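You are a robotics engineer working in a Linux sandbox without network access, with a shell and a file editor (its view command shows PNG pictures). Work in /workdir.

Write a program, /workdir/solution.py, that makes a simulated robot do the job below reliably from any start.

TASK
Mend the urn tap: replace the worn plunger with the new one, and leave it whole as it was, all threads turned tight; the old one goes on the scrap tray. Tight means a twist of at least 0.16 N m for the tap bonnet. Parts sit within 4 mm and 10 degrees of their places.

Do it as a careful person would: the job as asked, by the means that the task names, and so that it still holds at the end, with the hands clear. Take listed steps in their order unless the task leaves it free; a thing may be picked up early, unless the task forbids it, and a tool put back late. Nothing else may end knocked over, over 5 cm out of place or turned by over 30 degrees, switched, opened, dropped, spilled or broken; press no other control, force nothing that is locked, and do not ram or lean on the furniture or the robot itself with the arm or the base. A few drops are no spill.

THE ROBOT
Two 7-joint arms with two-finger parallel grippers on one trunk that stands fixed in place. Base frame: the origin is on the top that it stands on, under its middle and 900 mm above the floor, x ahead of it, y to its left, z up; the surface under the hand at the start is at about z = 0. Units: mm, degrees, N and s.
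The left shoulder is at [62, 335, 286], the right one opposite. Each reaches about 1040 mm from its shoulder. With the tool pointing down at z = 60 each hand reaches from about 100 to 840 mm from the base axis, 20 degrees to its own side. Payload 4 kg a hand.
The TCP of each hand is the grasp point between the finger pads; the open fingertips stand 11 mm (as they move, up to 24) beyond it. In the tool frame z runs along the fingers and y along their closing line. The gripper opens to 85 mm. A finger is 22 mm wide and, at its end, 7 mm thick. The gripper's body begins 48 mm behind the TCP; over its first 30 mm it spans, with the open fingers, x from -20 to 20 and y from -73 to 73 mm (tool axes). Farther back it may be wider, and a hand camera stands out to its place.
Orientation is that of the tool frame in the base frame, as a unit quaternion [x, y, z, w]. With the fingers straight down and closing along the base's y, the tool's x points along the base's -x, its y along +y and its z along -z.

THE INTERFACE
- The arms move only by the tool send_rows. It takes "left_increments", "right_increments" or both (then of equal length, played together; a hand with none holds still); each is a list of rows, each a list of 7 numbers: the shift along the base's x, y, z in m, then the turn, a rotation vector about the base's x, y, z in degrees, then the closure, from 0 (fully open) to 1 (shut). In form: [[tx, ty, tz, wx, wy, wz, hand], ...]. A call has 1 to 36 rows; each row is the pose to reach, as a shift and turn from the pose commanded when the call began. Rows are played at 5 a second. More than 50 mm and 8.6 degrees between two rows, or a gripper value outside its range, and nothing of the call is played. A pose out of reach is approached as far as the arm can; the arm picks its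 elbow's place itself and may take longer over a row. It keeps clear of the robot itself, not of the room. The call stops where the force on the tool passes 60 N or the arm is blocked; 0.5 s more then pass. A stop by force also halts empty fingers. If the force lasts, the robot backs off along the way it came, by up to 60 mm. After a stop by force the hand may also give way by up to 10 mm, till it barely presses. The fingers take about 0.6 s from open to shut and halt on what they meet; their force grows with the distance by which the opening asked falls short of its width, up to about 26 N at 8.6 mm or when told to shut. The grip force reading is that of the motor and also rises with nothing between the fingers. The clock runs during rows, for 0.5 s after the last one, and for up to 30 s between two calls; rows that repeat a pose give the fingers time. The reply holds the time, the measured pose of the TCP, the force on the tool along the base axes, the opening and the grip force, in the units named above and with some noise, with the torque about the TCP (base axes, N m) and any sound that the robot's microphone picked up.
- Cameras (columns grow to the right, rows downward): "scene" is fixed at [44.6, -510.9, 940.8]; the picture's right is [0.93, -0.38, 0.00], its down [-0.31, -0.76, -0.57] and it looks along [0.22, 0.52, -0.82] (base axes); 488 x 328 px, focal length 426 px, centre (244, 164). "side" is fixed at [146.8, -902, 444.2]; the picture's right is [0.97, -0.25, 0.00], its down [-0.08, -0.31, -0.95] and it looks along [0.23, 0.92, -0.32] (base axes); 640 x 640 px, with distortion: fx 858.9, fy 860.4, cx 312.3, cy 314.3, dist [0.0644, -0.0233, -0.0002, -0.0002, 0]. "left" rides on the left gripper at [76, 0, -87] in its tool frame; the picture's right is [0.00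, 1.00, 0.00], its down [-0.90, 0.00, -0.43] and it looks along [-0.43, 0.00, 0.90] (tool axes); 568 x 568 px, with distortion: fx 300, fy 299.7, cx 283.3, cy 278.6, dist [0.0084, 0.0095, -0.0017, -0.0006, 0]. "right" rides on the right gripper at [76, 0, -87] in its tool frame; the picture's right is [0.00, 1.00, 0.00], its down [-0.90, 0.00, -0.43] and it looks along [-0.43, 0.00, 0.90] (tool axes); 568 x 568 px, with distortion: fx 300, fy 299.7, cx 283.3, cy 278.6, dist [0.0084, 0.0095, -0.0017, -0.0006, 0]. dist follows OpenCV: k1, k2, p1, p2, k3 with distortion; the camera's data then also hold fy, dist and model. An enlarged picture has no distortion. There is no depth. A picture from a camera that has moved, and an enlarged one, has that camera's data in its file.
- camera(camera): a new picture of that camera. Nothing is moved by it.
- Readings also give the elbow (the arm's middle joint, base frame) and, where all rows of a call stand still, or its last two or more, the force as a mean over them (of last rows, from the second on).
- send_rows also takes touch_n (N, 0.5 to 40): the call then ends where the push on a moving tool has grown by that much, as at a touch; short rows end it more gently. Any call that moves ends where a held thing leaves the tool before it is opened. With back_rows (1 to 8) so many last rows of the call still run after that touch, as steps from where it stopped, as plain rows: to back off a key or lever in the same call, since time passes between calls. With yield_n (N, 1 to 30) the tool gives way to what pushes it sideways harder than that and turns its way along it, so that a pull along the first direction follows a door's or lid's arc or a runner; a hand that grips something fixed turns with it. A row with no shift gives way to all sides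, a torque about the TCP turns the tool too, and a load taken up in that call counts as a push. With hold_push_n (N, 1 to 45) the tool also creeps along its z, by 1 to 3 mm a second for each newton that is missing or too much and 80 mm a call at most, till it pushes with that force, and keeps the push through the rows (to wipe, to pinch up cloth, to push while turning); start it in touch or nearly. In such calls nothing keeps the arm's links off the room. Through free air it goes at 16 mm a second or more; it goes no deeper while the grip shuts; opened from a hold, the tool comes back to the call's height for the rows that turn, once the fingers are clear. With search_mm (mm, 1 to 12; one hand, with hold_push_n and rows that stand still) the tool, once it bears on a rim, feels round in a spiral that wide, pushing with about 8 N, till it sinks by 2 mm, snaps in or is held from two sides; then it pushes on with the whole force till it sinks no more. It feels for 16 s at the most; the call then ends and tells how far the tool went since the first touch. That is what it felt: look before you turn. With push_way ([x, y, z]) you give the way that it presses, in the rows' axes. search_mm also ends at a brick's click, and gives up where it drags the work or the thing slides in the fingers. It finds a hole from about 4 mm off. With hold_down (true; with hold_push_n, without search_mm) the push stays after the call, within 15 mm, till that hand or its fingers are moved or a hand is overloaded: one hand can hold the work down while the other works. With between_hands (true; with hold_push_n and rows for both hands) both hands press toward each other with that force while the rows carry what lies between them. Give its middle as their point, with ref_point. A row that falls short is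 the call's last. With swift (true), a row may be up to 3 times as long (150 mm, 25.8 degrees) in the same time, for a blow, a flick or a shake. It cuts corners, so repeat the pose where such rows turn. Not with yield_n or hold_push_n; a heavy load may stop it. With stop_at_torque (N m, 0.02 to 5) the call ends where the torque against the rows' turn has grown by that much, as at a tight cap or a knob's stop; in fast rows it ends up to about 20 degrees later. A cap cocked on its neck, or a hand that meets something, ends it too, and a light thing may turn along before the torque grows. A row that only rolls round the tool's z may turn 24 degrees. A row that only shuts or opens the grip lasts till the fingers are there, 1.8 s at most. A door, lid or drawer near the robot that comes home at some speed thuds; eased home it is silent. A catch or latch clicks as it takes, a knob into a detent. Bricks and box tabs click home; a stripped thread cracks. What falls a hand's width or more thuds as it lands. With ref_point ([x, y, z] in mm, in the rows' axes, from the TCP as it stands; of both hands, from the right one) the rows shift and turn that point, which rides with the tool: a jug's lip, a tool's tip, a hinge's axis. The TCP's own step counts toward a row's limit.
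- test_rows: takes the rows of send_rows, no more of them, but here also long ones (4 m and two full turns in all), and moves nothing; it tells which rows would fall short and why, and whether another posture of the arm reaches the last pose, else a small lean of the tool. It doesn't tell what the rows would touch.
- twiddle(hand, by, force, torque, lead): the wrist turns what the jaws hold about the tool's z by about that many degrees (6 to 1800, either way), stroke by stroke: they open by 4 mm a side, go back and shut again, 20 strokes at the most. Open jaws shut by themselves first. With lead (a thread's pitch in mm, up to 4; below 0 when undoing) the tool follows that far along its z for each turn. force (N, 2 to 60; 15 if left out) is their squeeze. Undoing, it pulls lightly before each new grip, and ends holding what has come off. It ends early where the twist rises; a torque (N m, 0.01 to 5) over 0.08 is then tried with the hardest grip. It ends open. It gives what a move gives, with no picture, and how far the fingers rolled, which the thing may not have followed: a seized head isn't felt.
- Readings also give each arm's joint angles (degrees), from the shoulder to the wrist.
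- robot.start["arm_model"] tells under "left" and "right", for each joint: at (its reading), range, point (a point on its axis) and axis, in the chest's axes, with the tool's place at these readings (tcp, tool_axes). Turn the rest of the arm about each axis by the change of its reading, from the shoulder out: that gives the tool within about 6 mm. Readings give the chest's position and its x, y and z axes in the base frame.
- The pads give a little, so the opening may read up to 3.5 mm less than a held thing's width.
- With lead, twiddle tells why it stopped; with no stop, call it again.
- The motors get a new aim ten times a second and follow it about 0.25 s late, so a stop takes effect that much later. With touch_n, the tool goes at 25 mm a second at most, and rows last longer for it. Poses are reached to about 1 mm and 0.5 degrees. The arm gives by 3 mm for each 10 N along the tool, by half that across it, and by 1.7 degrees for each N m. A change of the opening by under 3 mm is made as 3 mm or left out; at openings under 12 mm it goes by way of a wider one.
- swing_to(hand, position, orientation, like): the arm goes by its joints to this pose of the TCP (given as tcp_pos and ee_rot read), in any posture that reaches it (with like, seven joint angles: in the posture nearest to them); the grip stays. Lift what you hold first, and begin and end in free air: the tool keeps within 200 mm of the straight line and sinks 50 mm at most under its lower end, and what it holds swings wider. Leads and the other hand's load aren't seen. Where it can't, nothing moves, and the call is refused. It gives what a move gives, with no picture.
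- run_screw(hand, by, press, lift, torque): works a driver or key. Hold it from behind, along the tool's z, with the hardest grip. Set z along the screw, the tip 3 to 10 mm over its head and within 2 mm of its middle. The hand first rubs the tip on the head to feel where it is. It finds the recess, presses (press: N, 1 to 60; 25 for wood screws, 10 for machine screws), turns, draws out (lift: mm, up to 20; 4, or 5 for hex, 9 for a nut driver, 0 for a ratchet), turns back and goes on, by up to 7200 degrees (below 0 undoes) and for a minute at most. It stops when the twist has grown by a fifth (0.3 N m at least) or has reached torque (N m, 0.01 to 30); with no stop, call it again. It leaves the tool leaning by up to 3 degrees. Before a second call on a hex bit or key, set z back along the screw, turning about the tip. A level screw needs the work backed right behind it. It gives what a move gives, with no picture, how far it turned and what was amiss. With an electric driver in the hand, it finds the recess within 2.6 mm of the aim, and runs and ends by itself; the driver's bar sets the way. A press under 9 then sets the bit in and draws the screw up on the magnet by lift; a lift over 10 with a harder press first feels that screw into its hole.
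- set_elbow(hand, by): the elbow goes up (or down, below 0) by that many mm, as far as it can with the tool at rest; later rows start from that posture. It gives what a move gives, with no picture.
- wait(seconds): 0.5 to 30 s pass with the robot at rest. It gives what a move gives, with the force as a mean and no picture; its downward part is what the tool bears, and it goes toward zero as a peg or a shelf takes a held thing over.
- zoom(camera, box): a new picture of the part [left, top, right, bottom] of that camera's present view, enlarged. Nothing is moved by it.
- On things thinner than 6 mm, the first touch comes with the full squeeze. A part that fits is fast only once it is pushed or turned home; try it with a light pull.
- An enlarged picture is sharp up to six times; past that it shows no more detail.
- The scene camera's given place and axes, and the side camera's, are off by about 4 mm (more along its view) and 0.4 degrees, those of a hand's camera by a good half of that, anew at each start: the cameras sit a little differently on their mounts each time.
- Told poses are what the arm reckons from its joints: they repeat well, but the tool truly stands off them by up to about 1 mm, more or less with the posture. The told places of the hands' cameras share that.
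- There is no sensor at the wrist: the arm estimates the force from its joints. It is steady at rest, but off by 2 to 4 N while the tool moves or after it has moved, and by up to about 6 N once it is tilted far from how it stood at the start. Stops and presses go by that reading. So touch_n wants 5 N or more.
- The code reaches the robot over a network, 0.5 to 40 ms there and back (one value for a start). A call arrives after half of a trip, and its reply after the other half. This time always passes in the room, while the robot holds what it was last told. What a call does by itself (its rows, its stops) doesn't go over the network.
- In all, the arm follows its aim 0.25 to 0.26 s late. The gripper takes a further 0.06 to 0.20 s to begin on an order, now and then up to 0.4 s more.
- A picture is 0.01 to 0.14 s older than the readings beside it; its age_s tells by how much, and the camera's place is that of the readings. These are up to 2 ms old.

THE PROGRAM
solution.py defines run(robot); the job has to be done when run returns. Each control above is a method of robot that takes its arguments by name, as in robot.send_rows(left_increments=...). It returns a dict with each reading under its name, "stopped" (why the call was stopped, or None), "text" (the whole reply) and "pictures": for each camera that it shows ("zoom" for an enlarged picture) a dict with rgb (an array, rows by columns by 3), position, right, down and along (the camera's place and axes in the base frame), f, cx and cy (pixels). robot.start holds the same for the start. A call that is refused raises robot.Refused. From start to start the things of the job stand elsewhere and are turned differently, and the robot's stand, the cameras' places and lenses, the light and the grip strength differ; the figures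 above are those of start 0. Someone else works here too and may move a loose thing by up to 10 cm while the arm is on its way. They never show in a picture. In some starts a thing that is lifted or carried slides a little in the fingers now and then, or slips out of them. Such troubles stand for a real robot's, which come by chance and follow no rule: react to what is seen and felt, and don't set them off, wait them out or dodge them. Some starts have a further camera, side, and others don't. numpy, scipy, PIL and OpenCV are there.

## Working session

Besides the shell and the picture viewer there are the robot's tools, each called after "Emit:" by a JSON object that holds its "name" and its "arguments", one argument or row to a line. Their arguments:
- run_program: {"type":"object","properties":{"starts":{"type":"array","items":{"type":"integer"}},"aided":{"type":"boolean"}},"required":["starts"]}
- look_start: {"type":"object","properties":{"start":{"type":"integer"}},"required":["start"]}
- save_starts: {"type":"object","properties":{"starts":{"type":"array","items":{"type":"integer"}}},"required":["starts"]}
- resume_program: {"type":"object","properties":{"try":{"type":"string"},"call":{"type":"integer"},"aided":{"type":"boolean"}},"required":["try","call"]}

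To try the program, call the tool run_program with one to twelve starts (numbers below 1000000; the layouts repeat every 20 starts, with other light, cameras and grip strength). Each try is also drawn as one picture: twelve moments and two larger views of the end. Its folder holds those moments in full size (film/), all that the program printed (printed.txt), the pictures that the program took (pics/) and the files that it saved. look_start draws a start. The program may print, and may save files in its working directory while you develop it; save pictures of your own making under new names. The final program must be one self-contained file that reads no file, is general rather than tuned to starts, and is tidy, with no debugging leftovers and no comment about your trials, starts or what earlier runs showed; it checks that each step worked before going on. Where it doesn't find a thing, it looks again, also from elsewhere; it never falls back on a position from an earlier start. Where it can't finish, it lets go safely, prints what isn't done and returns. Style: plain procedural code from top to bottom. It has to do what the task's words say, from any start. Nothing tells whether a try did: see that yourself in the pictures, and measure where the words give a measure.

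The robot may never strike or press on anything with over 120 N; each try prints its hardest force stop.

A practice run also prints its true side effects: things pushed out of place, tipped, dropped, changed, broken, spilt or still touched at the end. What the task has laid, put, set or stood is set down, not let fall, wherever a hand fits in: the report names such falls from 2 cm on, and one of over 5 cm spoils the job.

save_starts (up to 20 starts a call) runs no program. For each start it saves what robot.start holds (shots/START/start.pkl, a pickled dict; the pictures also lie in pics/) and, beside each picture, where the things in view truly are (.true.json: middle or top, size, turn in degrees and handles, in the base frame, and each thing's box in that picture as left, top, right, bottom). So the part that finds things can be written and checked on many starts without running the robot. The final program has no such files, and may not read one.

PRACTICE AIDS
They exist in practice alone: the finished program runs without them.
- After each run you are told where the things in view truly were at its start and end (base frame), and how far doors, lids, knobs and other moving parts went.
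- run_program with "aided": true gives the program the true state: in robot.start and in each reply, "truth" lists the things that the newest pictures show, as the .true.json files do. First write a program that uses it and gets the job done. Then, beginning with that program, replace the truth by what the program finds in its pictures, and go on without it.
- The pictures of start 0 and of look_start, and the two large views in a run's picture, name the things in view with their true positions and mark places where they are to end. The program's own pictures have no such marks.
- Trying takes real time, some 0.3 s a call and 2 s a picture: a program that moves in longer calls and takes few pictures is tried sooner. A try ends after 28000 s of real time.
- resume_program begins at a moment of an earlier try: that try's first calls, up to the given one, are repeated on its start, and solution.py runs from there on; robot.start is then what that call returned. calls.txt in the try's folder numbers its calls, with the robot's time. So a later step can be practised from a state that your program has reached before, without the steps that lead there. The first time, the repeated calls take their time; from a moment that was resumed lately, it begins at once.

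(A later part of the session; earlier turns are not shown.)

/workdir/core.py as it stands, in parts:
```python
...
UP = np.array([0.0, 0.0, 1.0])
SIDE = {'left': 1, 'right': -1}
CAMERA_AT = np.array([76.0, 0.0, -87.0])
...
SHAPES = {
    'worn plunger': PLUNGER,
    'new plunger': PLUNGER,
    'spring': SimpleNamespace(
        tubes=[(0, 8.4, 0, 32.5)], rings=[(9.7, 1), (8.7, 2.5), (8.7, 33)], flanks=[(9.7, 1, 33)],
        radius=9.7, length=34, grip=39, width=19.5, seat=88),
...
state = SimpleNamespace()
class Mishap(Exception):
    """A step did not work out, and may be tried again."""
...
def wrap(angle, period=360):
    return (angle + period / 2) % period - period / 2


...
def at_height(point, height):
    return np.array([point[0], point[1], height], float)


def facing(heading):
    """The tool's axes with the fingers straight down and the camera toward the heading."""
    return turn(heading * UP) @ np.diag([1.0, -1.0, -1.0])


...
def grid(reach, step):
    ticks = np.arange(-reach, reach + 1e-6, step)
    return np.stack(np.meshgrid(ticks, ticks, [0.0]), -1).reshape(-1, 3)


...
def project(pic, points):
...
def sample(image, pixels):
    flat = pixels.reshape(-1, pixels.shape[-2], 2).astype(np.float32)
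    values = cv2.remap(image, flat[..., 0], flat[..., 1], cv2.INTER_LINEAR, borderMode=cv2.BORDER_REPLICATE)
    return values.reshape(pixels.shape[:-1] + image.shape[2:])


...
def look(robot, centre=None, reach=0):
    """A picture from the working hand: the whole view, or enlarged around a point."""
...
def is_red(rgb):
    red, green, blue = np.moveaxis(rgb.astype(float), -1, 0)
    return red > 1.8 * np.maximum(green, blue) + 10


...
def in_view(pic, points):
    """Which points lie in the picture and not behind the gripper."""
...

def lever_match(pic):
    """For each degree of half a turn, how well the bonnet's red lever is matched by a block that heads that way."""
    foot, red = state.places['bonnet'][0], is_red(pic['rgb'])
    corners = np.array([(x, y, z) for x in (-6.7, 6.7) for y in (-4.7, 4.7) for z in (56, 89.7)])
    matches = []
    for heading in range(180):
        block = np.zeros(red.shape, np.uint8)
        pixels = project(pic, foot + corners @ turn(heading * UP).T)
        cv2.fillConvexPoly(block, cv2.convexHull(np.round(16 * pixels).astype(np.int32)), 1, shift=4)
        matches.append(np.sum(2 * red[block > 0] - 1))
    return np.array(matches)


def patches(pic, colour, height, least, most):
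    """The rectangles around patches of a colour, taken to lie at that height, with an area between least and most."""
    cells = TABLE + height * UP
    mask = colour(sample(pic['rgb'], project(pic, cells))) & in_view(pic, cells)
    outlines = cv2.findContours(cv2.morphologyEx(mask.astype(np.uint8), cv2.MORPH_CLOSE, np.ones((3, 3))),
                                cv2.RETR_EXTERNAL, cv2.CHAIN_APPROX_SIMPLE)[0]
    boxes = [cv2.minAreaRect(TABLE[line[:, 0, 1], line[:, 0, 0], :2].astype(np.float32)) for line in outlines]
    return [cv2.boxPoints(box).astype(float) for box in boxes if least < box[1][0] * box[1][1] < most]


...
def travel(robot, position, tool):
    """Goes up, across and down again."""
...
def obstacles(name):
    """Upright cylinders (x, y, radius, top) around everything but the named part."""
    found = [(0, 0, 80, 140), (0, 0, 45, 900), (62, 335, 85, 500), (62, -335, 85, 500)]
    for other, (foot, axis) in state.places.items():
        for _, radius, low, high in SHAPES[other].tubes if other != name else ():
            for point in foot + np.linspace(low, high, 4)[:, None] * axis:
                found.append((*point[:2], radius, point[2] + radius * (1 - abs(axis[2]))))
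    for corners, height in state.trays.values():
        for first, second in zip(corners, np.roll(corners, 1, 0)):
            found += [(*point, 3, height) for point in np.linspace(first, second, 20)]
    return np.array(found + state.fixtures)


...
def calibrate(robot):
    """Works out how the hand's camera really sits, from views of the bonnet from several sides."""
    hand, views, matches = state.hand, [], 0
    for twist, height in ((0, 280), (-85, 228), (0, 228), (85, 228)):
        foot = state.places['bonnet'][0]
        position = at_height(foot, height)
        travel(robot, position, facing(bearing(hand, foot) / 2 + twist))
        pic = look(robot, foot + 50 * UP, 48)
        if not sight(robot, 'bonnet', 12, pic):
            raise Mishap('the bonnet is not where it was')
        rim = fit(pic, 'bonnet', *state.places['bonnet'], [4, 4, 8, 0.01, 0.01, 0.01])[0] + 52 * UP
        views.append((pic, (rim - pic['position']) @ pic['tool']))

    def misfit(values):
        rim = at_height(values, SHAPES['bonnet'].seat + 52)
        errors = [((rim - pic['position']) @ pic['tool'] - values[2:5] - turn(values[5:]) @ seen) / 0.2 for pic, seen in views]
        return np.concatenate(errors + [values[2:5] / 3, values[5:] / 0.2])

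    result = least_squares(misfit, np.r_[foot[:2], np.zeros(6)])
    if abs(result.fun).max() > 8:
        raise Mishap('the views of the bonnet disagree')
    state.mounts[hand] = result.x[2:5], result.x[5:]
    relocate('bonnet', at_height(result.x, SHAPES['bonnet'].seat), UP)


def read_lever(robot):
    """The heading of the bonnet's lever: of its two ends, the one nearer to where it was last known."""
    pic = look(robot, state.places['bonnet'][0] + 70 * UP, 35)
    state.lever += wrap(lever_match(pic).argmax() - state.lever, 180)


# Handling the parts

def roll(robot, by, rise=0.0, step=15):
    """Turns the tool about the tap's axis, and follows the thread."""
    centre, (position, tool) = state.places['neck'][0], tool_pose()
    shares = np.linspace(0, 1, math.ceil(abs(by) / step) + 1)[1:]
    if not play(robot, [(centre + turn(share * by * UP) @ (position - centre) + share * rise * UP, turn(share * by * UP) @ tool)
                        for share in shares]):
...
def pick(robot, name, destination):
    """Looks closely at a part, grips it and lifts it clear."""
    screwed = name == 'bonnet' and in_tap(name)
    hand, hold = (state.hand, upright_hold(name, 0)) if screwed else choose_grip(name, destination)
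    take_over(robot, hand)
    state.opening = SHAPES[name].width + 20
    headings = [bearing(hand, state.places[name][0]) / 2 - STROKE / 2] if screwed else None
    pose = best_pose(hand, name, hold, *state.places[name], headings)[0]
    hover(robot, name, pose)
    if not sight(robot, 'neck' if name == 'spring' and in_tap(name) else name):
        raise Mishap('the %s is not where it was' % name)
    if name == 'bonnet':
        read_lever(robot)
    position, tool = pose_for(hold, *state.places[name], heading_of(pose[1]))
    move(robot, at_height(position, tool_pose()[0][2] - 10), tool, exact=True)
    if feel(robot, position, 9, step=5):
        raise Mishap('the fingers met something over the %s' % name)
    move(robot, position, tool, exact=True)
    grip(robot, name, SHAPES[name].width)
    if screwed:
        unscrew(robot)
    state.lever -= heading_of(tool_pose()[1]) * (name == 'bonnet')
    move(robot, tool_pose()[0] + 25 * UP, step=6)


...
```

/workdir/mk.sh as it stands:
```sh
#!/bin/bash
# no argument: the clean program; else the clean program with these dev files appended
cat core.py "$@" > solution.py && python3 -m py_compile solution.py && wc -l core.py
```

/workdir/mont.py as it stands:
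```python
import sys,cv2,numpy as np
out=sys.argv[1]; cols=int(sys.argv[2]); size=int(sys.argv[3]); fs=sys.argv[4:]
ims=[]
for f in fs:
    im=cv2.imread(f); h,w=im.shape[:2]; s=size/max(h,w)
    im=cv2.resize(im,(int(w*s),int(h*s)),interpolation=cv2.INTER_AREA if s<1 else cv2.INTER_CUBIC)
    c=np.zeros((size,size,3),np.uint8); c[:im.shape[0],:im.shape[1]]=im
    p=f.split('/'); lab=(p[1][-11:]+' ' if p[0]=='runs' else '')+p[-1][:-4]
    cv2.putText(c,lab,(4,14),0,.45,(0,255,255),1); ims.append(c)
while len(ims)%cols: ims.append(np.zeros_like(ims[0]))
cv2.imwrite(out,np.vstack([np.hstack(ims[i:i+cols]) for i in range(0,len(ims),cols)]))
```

View /workdir/tmp/m.png

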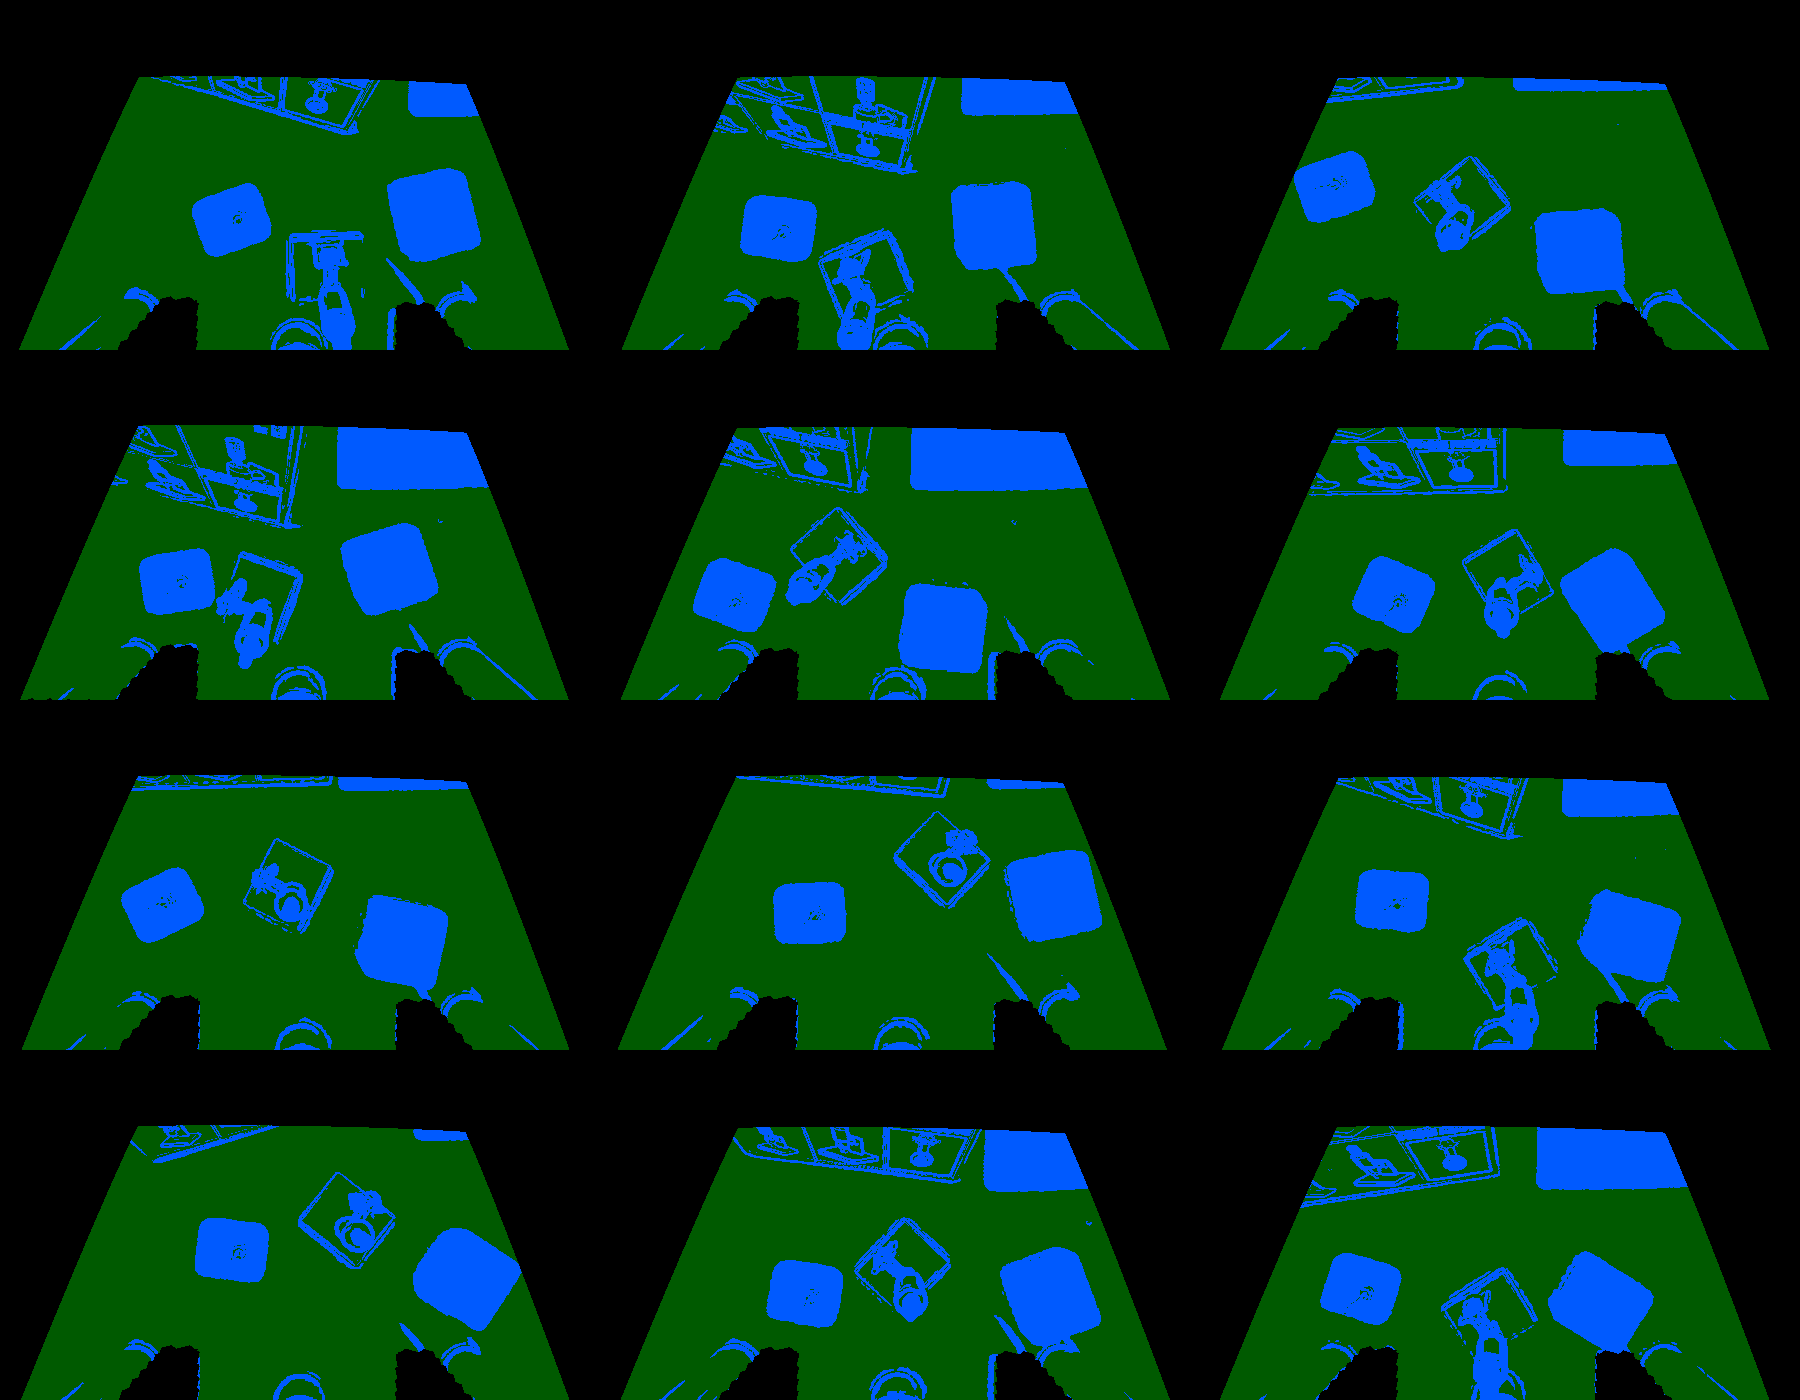

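```bash
cd /workdir && python3 - <<'EOF'
import re
s=open('core.py').read()
a=s.index('def lever_match'); b=s.index('def patches')
s=s[:a]+s[b:]
s=s.replace('''    """The rectangles around patches of a colour, taken to lie at that height, with an area between least and most."""''','''    """The corners of whole patches of a colour, taken to lie at that height, with an area between least and most."""''')
s=s.replace("""    return [cv2.boxPoints(box).astype(float) for box in boxes if least < box[1][0] * box[1][1] < most]
""","""    found = [np.c_[cv2.boxPoints(box), [height] * 4] for box in boxes if least < box[1][0] * box[1][1] < most]
    return [corners for corners in found
            if in_view(pic, 0.55 * (corners + np.roll(corners, 1, 0)) - 0.1 * corners.mean(0)).all()]
""")
s=s.replace("found += [(*point, 3, height) for point in np.linspace(first, second, 20)]","found += [(*point[:2], 3, height) for point in np.linspace(first, second, 20)]")
a=s.index('def read_lever'); b=s.index('# Handling the parts')
s=s[:a]+'''def read_lever(robot):
    """Measures from straight above how the bonnet's lever heads; of its two ends, the one nearer to the last heading counts."""
    top, tool = state.places['bonnet'][0] + SHAPES['bonnet'].length * UP, facing(-90 * SIDE[state.hand])
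    travel(robot, at_height(top - tool @ CAMERA_AT, max(200, top[2] + 50)), tool)
    pic, offsets = look(robot, top, 25), grid(12, 0.2)
    red = offsets[is_red(sample(pic['rgb'], project(pic, top + offsets))), :2]
    if not 100 < len(red) * 0.2 ** 2 < 170:
        raise Mishap('the bonnet is not where it was')
    (xx, xy), (_, yy) = np.cov(red.T)
    state.lever += wrap(math.degrees(math.atan2(2 * xy, xx - yy)) / 2 - state.lever, 180)


'''+s[b:]
s=s.replace("""    if name == 'bonnet':
        read_lever(robot)
    position, tool = pose_for""","""    position, tool = pose_for""")
s=s.replace("""    state.opening = SHAPES[name].width + 20
    headings""","""    state.opening = SHAPES[name].width + 20
    if name == 'bonnet' and not screwed:
        read_lever(robot)
    headings""")
s=s.replace("hand, views, matches = state.hand, [], 0","hand, views = state.hand, []")
open('core.py','w').write(s)
EOF
./mk.sh dev.py
```

```text
817 core.py
```

Emit:
{"name": "run_program", "arguments": {
  "starts": [3],
  "aided": true
}}

```text
start 3: the program ran to its end; ended at 494 s after 373 calls; force stops 0; side effects: none; picture: runs/015_start3/film.png
truly, at the start (base frame, mm): urn tap body middle [332.0, 26.0, 50.0], turned -27.0 degrees; new plunger middle [303.0, 257.0, 40.0], turned -65.0 degrees; tap bonnet middle [326.0, 12.0, 135.0], turned -27.0 degrees; scrap tray middle [223.0, -196.0, 15.0], turned 78.0 degrees; spares tray middle [294.0, 275.0, 9.0], turned -65.0 degrees; urn tap leaflet middle [626.0, 151.0, 133.0], turned -89.0 degrees
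truly, at the end (base frame, mm): urn tap body middle [332.0, 26.0, 50.0], turned -27.0 degrees; new plunger middle [326.0, 12.0, 102.0], turned -95.0 degrees; tap bonnet middle [326.0, 12.0, 135.0], turned -33.0 degrees; worn plunger middle [222.0, -202.0, 40.0], turned -57.0 degrees; scrap tray middle [223.0, -196.0, 15.0], turned 78.0 degrees; tea towel middle [549.0, -630.0, 3.0], its own corners [[661.0, -721.0, 1.0], [662.0, -714.0, 3.0], [653.0, -716.0, 5.0], [651.0, -719.0, 6.0]], 26% lying open
```

```bash
cd /workdir && cat runs/015_start3/log.txt | cut -c1-210
```

```text
 10  26.9 survey {'scrap': array([ 220., -201.,   15.]), 'spares': array([292., 271.,   9.])}
 12  28.5   fit p002 bonnet [323.91  10.41  89.69] axis [-0.  0.] share 0.93 scan 0.75 true-est [2.1 1.6 0.3] tilt 0 yaw -27.0
 14  29.7   fit p003 new plunger [300.07 253.24   4.08] axis [-0.    0.06] share 0.47 scan 0.74 true-est [ 2.9  3.8 -0.1] tilt 0 yaw -65.0
 17  32.5 survey {'scrap': array([ 223., -202.,   15.]), 'spares': array([293., 272.,   9.])}
 19  34.0   fit p005 new plunger [301.91 253.72   4.07] axis [0.   0.06] share 0.53 scan 0.63 true-est [ 1.1  3.3 -0.1] tilt 0 yaw -65.0
 23  42.8   fit p006 bonnet [328.66  12.07  90.47] axis [-0.11 -0.  ] share 0.86 scan 0.74 true-est [-2.7 -0.1 -0.5] tilt 0 yaw -27.0
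 23  42.8   fit p006 bonnet [328.92  12.23  92.27] axis [-0. -0.] share 0.91 scan 0.74 true-est [-2.9 -0.2 -2.3] tilt 0 yaw -27.0
 26  47.0   fit p007 bonnet [327.4    9.95  90.43] axis [-0.11  0.06] share 0.73 scan 0.71 true-est [-1.4  2.  -0.4] tilt 0 yaw -27.0
 26  47.0   fit p007 bonnet [327.58   9.39  92.67] axis [-0.  0.] share 0.95 scan 0.71 true-est [-1.6  2.6 -2.7] tilt 0 yaw -27.0
 30  51.9   fit p008 bonnet [328.5   11.81  90.44] axis [-0.17 -0.  ] share 0.68 scan 0.68 true-est [-2.5  0.2 -0.4] tilt 0 yaw -27.0
 30  51.9   fit p008 bonnet [328.91  12.09  92.69] axis [-0. -0.] share 0.92 scan 0.68 true-est [-2.9 -0.1 -2.7] tilt 0 yaw -27.0
 34  56.7   fit p009 bonnet [326.37  13.4   90.55] axis [ 0.   -0.11] share 0.75 scan 0.78 true-est [-0.4 -1.4 -0.6] tilt 0 yaw -27.0
 34  56.7   fit p009 bonnet [326.19  13.79  92.38] axis [ 0. -0.] share 0.92 scan 0.78 true-est [-0.2 -1.8 -2.4] tilt 0 yaw -27.0
 34  56.7 calibrated right [-2.24 -0.39  2.52] [-0.01 -0.01  0.  ] [326.7  11.5  90. ]
 40  68.2   fit p010 bonnet [324.12  11.06  89.72] axis [-0.06  0.06] share 0.94 scan 0.76 true-est [1.9 0.9 0.3] tilt 0 yaw -27.0
 40  68.2   fit p010 bonnet [323.99  11.15  89.36] axis [-0.  0.] share 0.95 scan 0.76 true-est [2.  0.9 0.6] tilt 0 yaw -27.0
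 43  72.3   fit p011 bonnet [324.78  12.29  89.75] axis [-0.06 -0.06] share 0.97 scan 0.86 true-est [ 1.2 -0.3  0.3] tilt 0 yaw -27.0
 43  72.3   fit p011 bonnet [324.77  12.34  89.47] axis [-0. -0.] share 0.96 scan 0.86 true-est [ 1.2 -0.3  0.5] tilt 0 yaw -27.0
 46  76.5   fit p012 bonnet [324.28  11.29  89.8 ] axis [-0.06  0.06] share 0.91 scan 0.74 true-est [1.7 0.7 0.2] tilt 0 yaw -27.0
 46  76.5   fit p012 bonnet [324.2   11.37  89.66] axis [-0.  0.] share 0.91 scan 0.74 true-est [1.8 0.6 0.3] tilt 0 yaw -27.0
 50  81.3   fit p013 bonnet [325.17  10.14  89.92] axis [-0.06  0.17] share 0.90 scan 0.75 true-est [0.8 1.9 0.1] tilt 0 yaw -27.0
 50  81.3   fit p013 bonnet [325.13  10.25  89.85] axis [-0.  0.] share 0.88 scan 0.75 true-est [0.9 1.7 0.1] tilt 0 yaw -27.0
 50  81.3 calibrated left [ 0.8  -0.37 -0.44] [0.06 0.02 0.01] [325.08  11.36  90.  ]
 54  87.8 lever -27.1 true-est [0.9 0.6 0. ] tilt 0 yaw -27.0
 54  87.8 spot bonnet [410. 134.   0.]
 58  90.8   fit p015 bonnet [325.14  11.05  90.03] axis [-0.06  0.  ] share 0.96 scan 0.88 true-est [ 0.9  0.9 -0. ] tilt 0 yaw -27.0
 67 101.5   feel 9 False tcp [325.45  11.23 139.82] miss [ 0.31  0.18 -0.18] F [0.4 0.7 1.6] 
106 172.8   feel 9 False tcp [327.75   9.93 157.52] miss [ 1.2 -1.4 -0.8] F [ 0.1  0.8 -1.6] [327.76   9.55 106.99]
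107 174.3 picked bonnet left hold [ 0.14 -0.   50.54] gap 41.5 gripN 31.6 F [-0.9  1.2 -1.7] j [  57.   22.   11.  104.   -5.   54. -104.]
107 174.3 spot bonnet [410. 134.   0.]
112 180.7   fit p016 bonnet [410.18 134.41  55.36] axis [-0.  -0.4] share 0.88 scan 0.73 true-est [-0.1  0.7 -0.4] tilt 1 yaw -8.0
112 180.7   hold True [ 0.15 -0.48 50.7 ] [-0.08  0.23]
114 184.3    stop send_rows [410.4, 135.0, 51.4] F [-1.0, 1.9, 0.2] g 41.5 stopped in row 11 (left hand): the force on the tool changed by as much as was asked; the commanded pose now lies on the row's lin  
114 184.3   feel 7 True tcp [409.67 134.07  51.76] miss [-0.13  0.28  9.06] F [-1.   1.9  0.2] [409.93 134.03   1.06]
118 187.5   fit p017 bonnet [409.84 133.99   0.16] axis [-0.11  0.06] share 0.94 scan 0.78 true-est [ 0.2  1.  -0.2] tilt 0 yaw -8.0
118 187.5 BROUGHT bonnet table
118 187.5 spot spring [450. -70.   0.]
118 187.5 choose spring left hold [-0. -0. 39.] [ 0.  0. -1.]
123 192.5   fit p018 neck [325.38  11.52   0.12] axis [ 0. -0.] share 0.92 scan 0.62 
132 202.1   feel 9 False tcp [325.4   11.71 126.35] miss [ 0.02  0.19 -0.65] F [-0.6  0.5  0.7] 
142 211.8 picked spring left hold [-0.36  0.   38.65] gap 19.6 gripN 31.8 F [-0.1 -0.4 -2.3] j [ 41.  26. -11. 106.   6.  49. -10.]
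142 211.8 spot spring [450. -70.   0.]
147 216.8   fit p019 spring [450.04 -68.92  56.16] axis [ 0.   -0.06] share 0.86 scan 0.42 true-est [ 0.   1.  -1.2] tilt 0 yaw -27.0
147 216.8   hold True [-1.09 -0.22 37.78] [-0.05 -0.11]
149 220.4    stop send_rows [450.9, -70.9, 39.1] F [-0.2, 1.2, 0.8] g 19.6 stopped in row 11 (left hand): the force on the tool changed by as much as was asked; the commanded pose now lies on the row's lin  
149 220.4   feel 7 True tcp [450.44 -71.46  39.44] miss [-0.15 -0.46  9.65] F [-0.2  1.2  0.8] [449.86 -70.47   1.65]
153 223.7   fit p020 spring [450.04 -70.08   0.04] axis [-0.06  0.  ] share 0.96 scan 0.64 true-est [-0.   1.1 -0. ] tilt 0 yaw -27.0
153 223.7 BROUGHT spring table
153 223.7 choose worn plunger left hold [-0. -0. 69.] [ 0.  0. -1.]
158 228.9   fit p021 worn plunger [325.17  11.65  66.13] axis [0.06 0.  ] share 0.64 scan 0.75 true-est [ 0.8  0.3 -0.1] tilt 0 yaw -27.0
167 238.3   feel 9 False tcp [324.54  11.88 134.76] miss [-0.62  0.22 -0.24] F [-0.9  0.2  0. ] 
177 248.0 picked worn plunger left hold [-0.19 -0.   69.56] gap 9.6 gripN 31.8 F [-1.   0.9 -6.1] j [ 41.  24. -12. 105.   6.  50. -11.]
182 252.8   fit p022 worn plunger [ 223.25 -202.43   60.17] axis [-0.4 -0. ] share 0.90 scan 0.77 true-est [-0.1  1.4 -0.2] tilt 0 yaw -58.0
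182 252.8   hold True [ 0.36 -0.48 68.53] [0.15 0.11]
184 256.4    stop send_rows [221.8, -201.8, 73.3] F [0.0, 1.2, 1.4] g 9.6 stopped in row 11 (left hand): the force on the tool changed by as much as was asked; the commanded pose now lies on the row's lin  
184 256.4   feel 7 True tcp [ 221.42 -202.32   73.59] miss [-0.85 -0.49  9.06] F [0.  1.2 1.4] [ 221.51 -202.7     5.06]
188 259.7   fit p023 worn plunger [ 221.94 -202.96    4.2 ] axis [-0.11  0.06] share 0.67 scan 0.81 true-est [ 0.1  1.  -0.2] tilt 0 yaw -57.0
188 259.7 BROUGHT worn plunger scrap tray
188 259.7 choose new plunger left hold [-0. -0. 69.] [ 0.  0. -1.]
193 266.1   fit p024 new plunger [303.04 255.84   4.22] axis [-0.06  0.11] share 0.54 scan 0.71 true-est [-0.   1.2 -0.2] tilt 0 yaw -65.0
202 275.3   feel 9 False tcp [302.05 255.82  72.71] miss [-0.99 -0.02 -0.29] F [ 0.1 -0.1  0.8] 
212 285.1 picked new plunger left hold [-0.34  0.   69.11] gap 9.6 gripN 32.0 F [ 0.4  0.1 -0.8] j [ 17.  16.   0. 138.   0.  26.  -2.]
217 290.4   fit p025 neck [325.38  11.63   0.31] axis [ 0. -0.] share 0.97 scan 0.73 
219 291.5   fit p026 new plunger [309.03  28.99 121.11] axis [ 0.06 -0.29] share 0.96 scan 0.72 true-est [-0.2  1.2 -0.1] tilt 0 yaw -94.0
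219 291.5   hold True [-0.51 -0.42 67.94] [-0.01  0.1 ]
228 302.6    stop send_rows [326.4, 11.3, 134.4] F [-1.1, 1.2, 1.1] g 9.6 stopped in row 17 (left hand): the force on the tool changed by as much as was asked; the commanded pose now lies on the row's lin  
228 302.6   feel 12 True tcp [325.95  10.77 134.44] miss [ 0.43 -0.29  6.5 ] F [-1.1  1.2  1.1] [325.79  11.17  66.5 ]
232 305.7   fit p027 new plunger [325.53  11.44  66.12] axis [ 0.06 -0.06] share 0.80 scan 0.68 true-est [ 0.5  0.6 -0.1] tilt 0 yaw -95.0
232 305.7 BROUGHT new plunger tap
232 305.7 choose spring left hold [-0. -0. 39.] [ 0.  0. -1.]
237 311.1   fit p028 spring [449.75 -70.02   0.04] axis [ 0. -0.] share 0.93 scan 0.66 true-est [ 0.2  1.  -0. ] tilt 0 yaw -27.0
246 319.9   feel 9 False tcp [449.33 -69.64  39.28] miss [-0.42  0.38  0.28] F [-0.6  0.1  1.1] 
256 329.7 picked spring left hold [-0.05  0.   38.88] gap 19.6 gripN 32.3 F [-0.9  0.3 -1.5] j [ 40.  48. -10.  80.   9.  52.  -7.]
261 334.6   fit p029 neck [325.74  11.67   0.39] axis [ 0.06 -0.06] share 0.97 scan 0.77 
263 335.8   fit p030 spring [310.39  26.54 159.47] axis [ 0.8  -0.63] share 0.83 scan 0.41 true-est [ 1.6  0.5 -0.5] tilt 0 yaw -28.0
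263 335.8   hold True [-0.6   0.32 38.09] [ 0.94 -0.21]
272 344.5    stop send_rows [326.3, 12.2, 174.1] F [0.2, 0.8, -0.5] g 19.6 stopped in row 6 (left hand): the force on the tool changed by as much as was asked; the commanded pose now lies on the row's line  
272 344.5   feel 7 True tcp [326.11  11.77 174.56] miss [ 0.27 -0.04 54.46] F [ 0.2  0.8 -0.5] [326.04  11.57 136.46]
274 345.6   fit p031 spring [325.98  11.63 136.48] axis [ 0.17 -0.11] share 0.88 scan 0.52 true-est [1.  0.3 0.5] tilt 1 yaw -28.0
274 345.6   hold True [-0.59 -0.11 38.12] [ 1.16 -0.34]
278 348.7   fit p032 neck [325.63  11.55   0.3 ] axis [ 0.06 -0.  ] share 0.95 scan 0.76 
280 349.9   fit p033 spring [311.07  27.05 157.64] axis [ 0.17 -0.06] share 0.88 scan 0.43 true-est [ 0.9 -0.1  0.4] tilt 1 yaw -28.0
280 349.9   hold True [-0.53 -0.08 38.07] [ 1.13 -0.37]
286 359.1    stop send_rows [325.4, 12.1, 125.8] F [0.0, -0.2, 1.4] g 19.6 stopped in row 2 (left hand): the force on the tool changed by as much as was asked; the commanded pose now lies on the row's line  
286 359.1   feel 7 True tcp [325.1   11.44 125.92] miss [-0.15 -0.03  5.85] F [ 0.  -0.2  1.4] [325.42  11.45  87.85]
290 362.2   fit p034 spring [324.71  11.53  87.99] axis [-0.  0.] share 0.89 scan 0.72 true-est [1.3 0.5 0. ] tilt 0 yaw -28.0
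290 362.2 BROUGHT spring tap
290 362.2 choose bonnet left hold [-0. -0. 50.] [ 0.  0. -1.]
294 366.7 lever 1073.0 true-est [0.2 1.  0. ] tilt 0 yaw -8.0
298 370.8   fit p036 bonnet [409.81 133.9    0.12] axis [-0.11  0.06] share 0.95 scan 0.79 true-est [ 0.2  1.1 -0.1] tilt 0 yaw -8.0
307 381.4   feel 9 False tcp [409.72 134.46  49.81] miss [-0.09  0.57 -0.19] F [-0.6  0.6  0.2] 
317 391.8 picked bonnet left hold [-0.13 -0.   51.11] gap 41.5 gripN 32.0 F [-1.   0.7 -1.9] j [ 24.  32.  -6. 113.   5.  35.  -4.]
322 397.0   fit p037 neck [325.91  11.4    0.09] axis [ 0. -0.] share 0.94 scan 0.72 
324 398.1   fit p038 bonnet [306.91  39.54 158.82] axis [-0.23  0.17] share 0.89 scan 0.70 true-est [-0.1  1.3  0.2] tilt 0 yaw -31.0
324 398.1   hold True [-0.3  -0.32 50.2 ] [-0.29  0.13]
333 409.6    stop send_rows [326.0, 11.4, 148.3] F [-0.6, 0.5, 1.7] g 41.5 stopped in row 18 (left hand): the force on the tool changed by as much as was asked; the commanded pose now lies on the row's lin  
333 409.6   feel 7 True tcp [325.77  10.72 148.42] miss [-0.3  -0.12  6.23] F [-0.6  0.5  1.7] [325.58  11.29  98.23]
368 487.1    stop twiddle [327.1, 11.7, 140.0] F [0.3, 0.5, -1.3] g 61.9 the twist at the wrist rose to the torque asked for  42.0
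371 489.2   fit p039 bonnet [325.95  11.03  90.37] axis [-0.11  0.17] share 0.91 scan 0.73 true-est [ 0.   1.  -0.4] tilt 0 yaw -33.0
371 489.2 BROUGHT bonnet tap
373 494.2 END {'urn tap body': ([332.0, 26.0, 50.0], -27.0, 0), 'new plunger': ([326.0, 12.0, 102.0], -95.0, 0), 'tap bonnet': ([326.0, 12.0, 135.0], -33.0, 0), 'tap spring': ([326.0, 12.0, 105.0], -28.0, 0), '
```

```bash
cd /workdir
sed -n 195,232p runs/015_start3/calls.txt | cut -c1-200; python3 mont.py tmp/m.png 4 450 runs/015_start3/o003.jpg runs/015_start3/o021.jpg runs/015_start3/o024.jpg runs/015_start3/o026.jpg runs/015_start3/o029.jpg runs/015_start3/o030.jpg runs/015_start3/o031.jpg runs/015_start3/p035.png
```

```text
195 268.0 s wait
196 268.7 s send_rows
197 269.7 s wait
198 270.4 s send_rows
199 271.5 s wait
200 272.2 s send_rows
201 273.2 s wait
202 275.3 s send_rows
203 276.0 s send_rows
204 277.1 s wait
205 277.8 s send_rows
206 278.8 s wait
207 279.5 s send_rows
208 280.5 s wait
209 281.2 s send_rows
210 282.3 s wait
211 283.6 s send_rows
212 285.1 s send_rows
213 286.6 s send_rows
214 288.6 s send_rows
215 289.4 s send_rows
216 290.4 s wait
217 290.4 s zoom
218 291.5 s wait
219 291.5 s zoom
220 292.4 s send_rows
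221 293.4 s wait
222 294.1 s send_rows
223 295.1 s wait
224 295.8 s send_rows
225 296.8 s wait
226 297.6 s send_rows
227 298.6 s wait
228 302.6 s send_rows
229 303.8 s send_rows
230 304.7 s send_rows
231 305.7 s wait
232 305.7 s zoom
```

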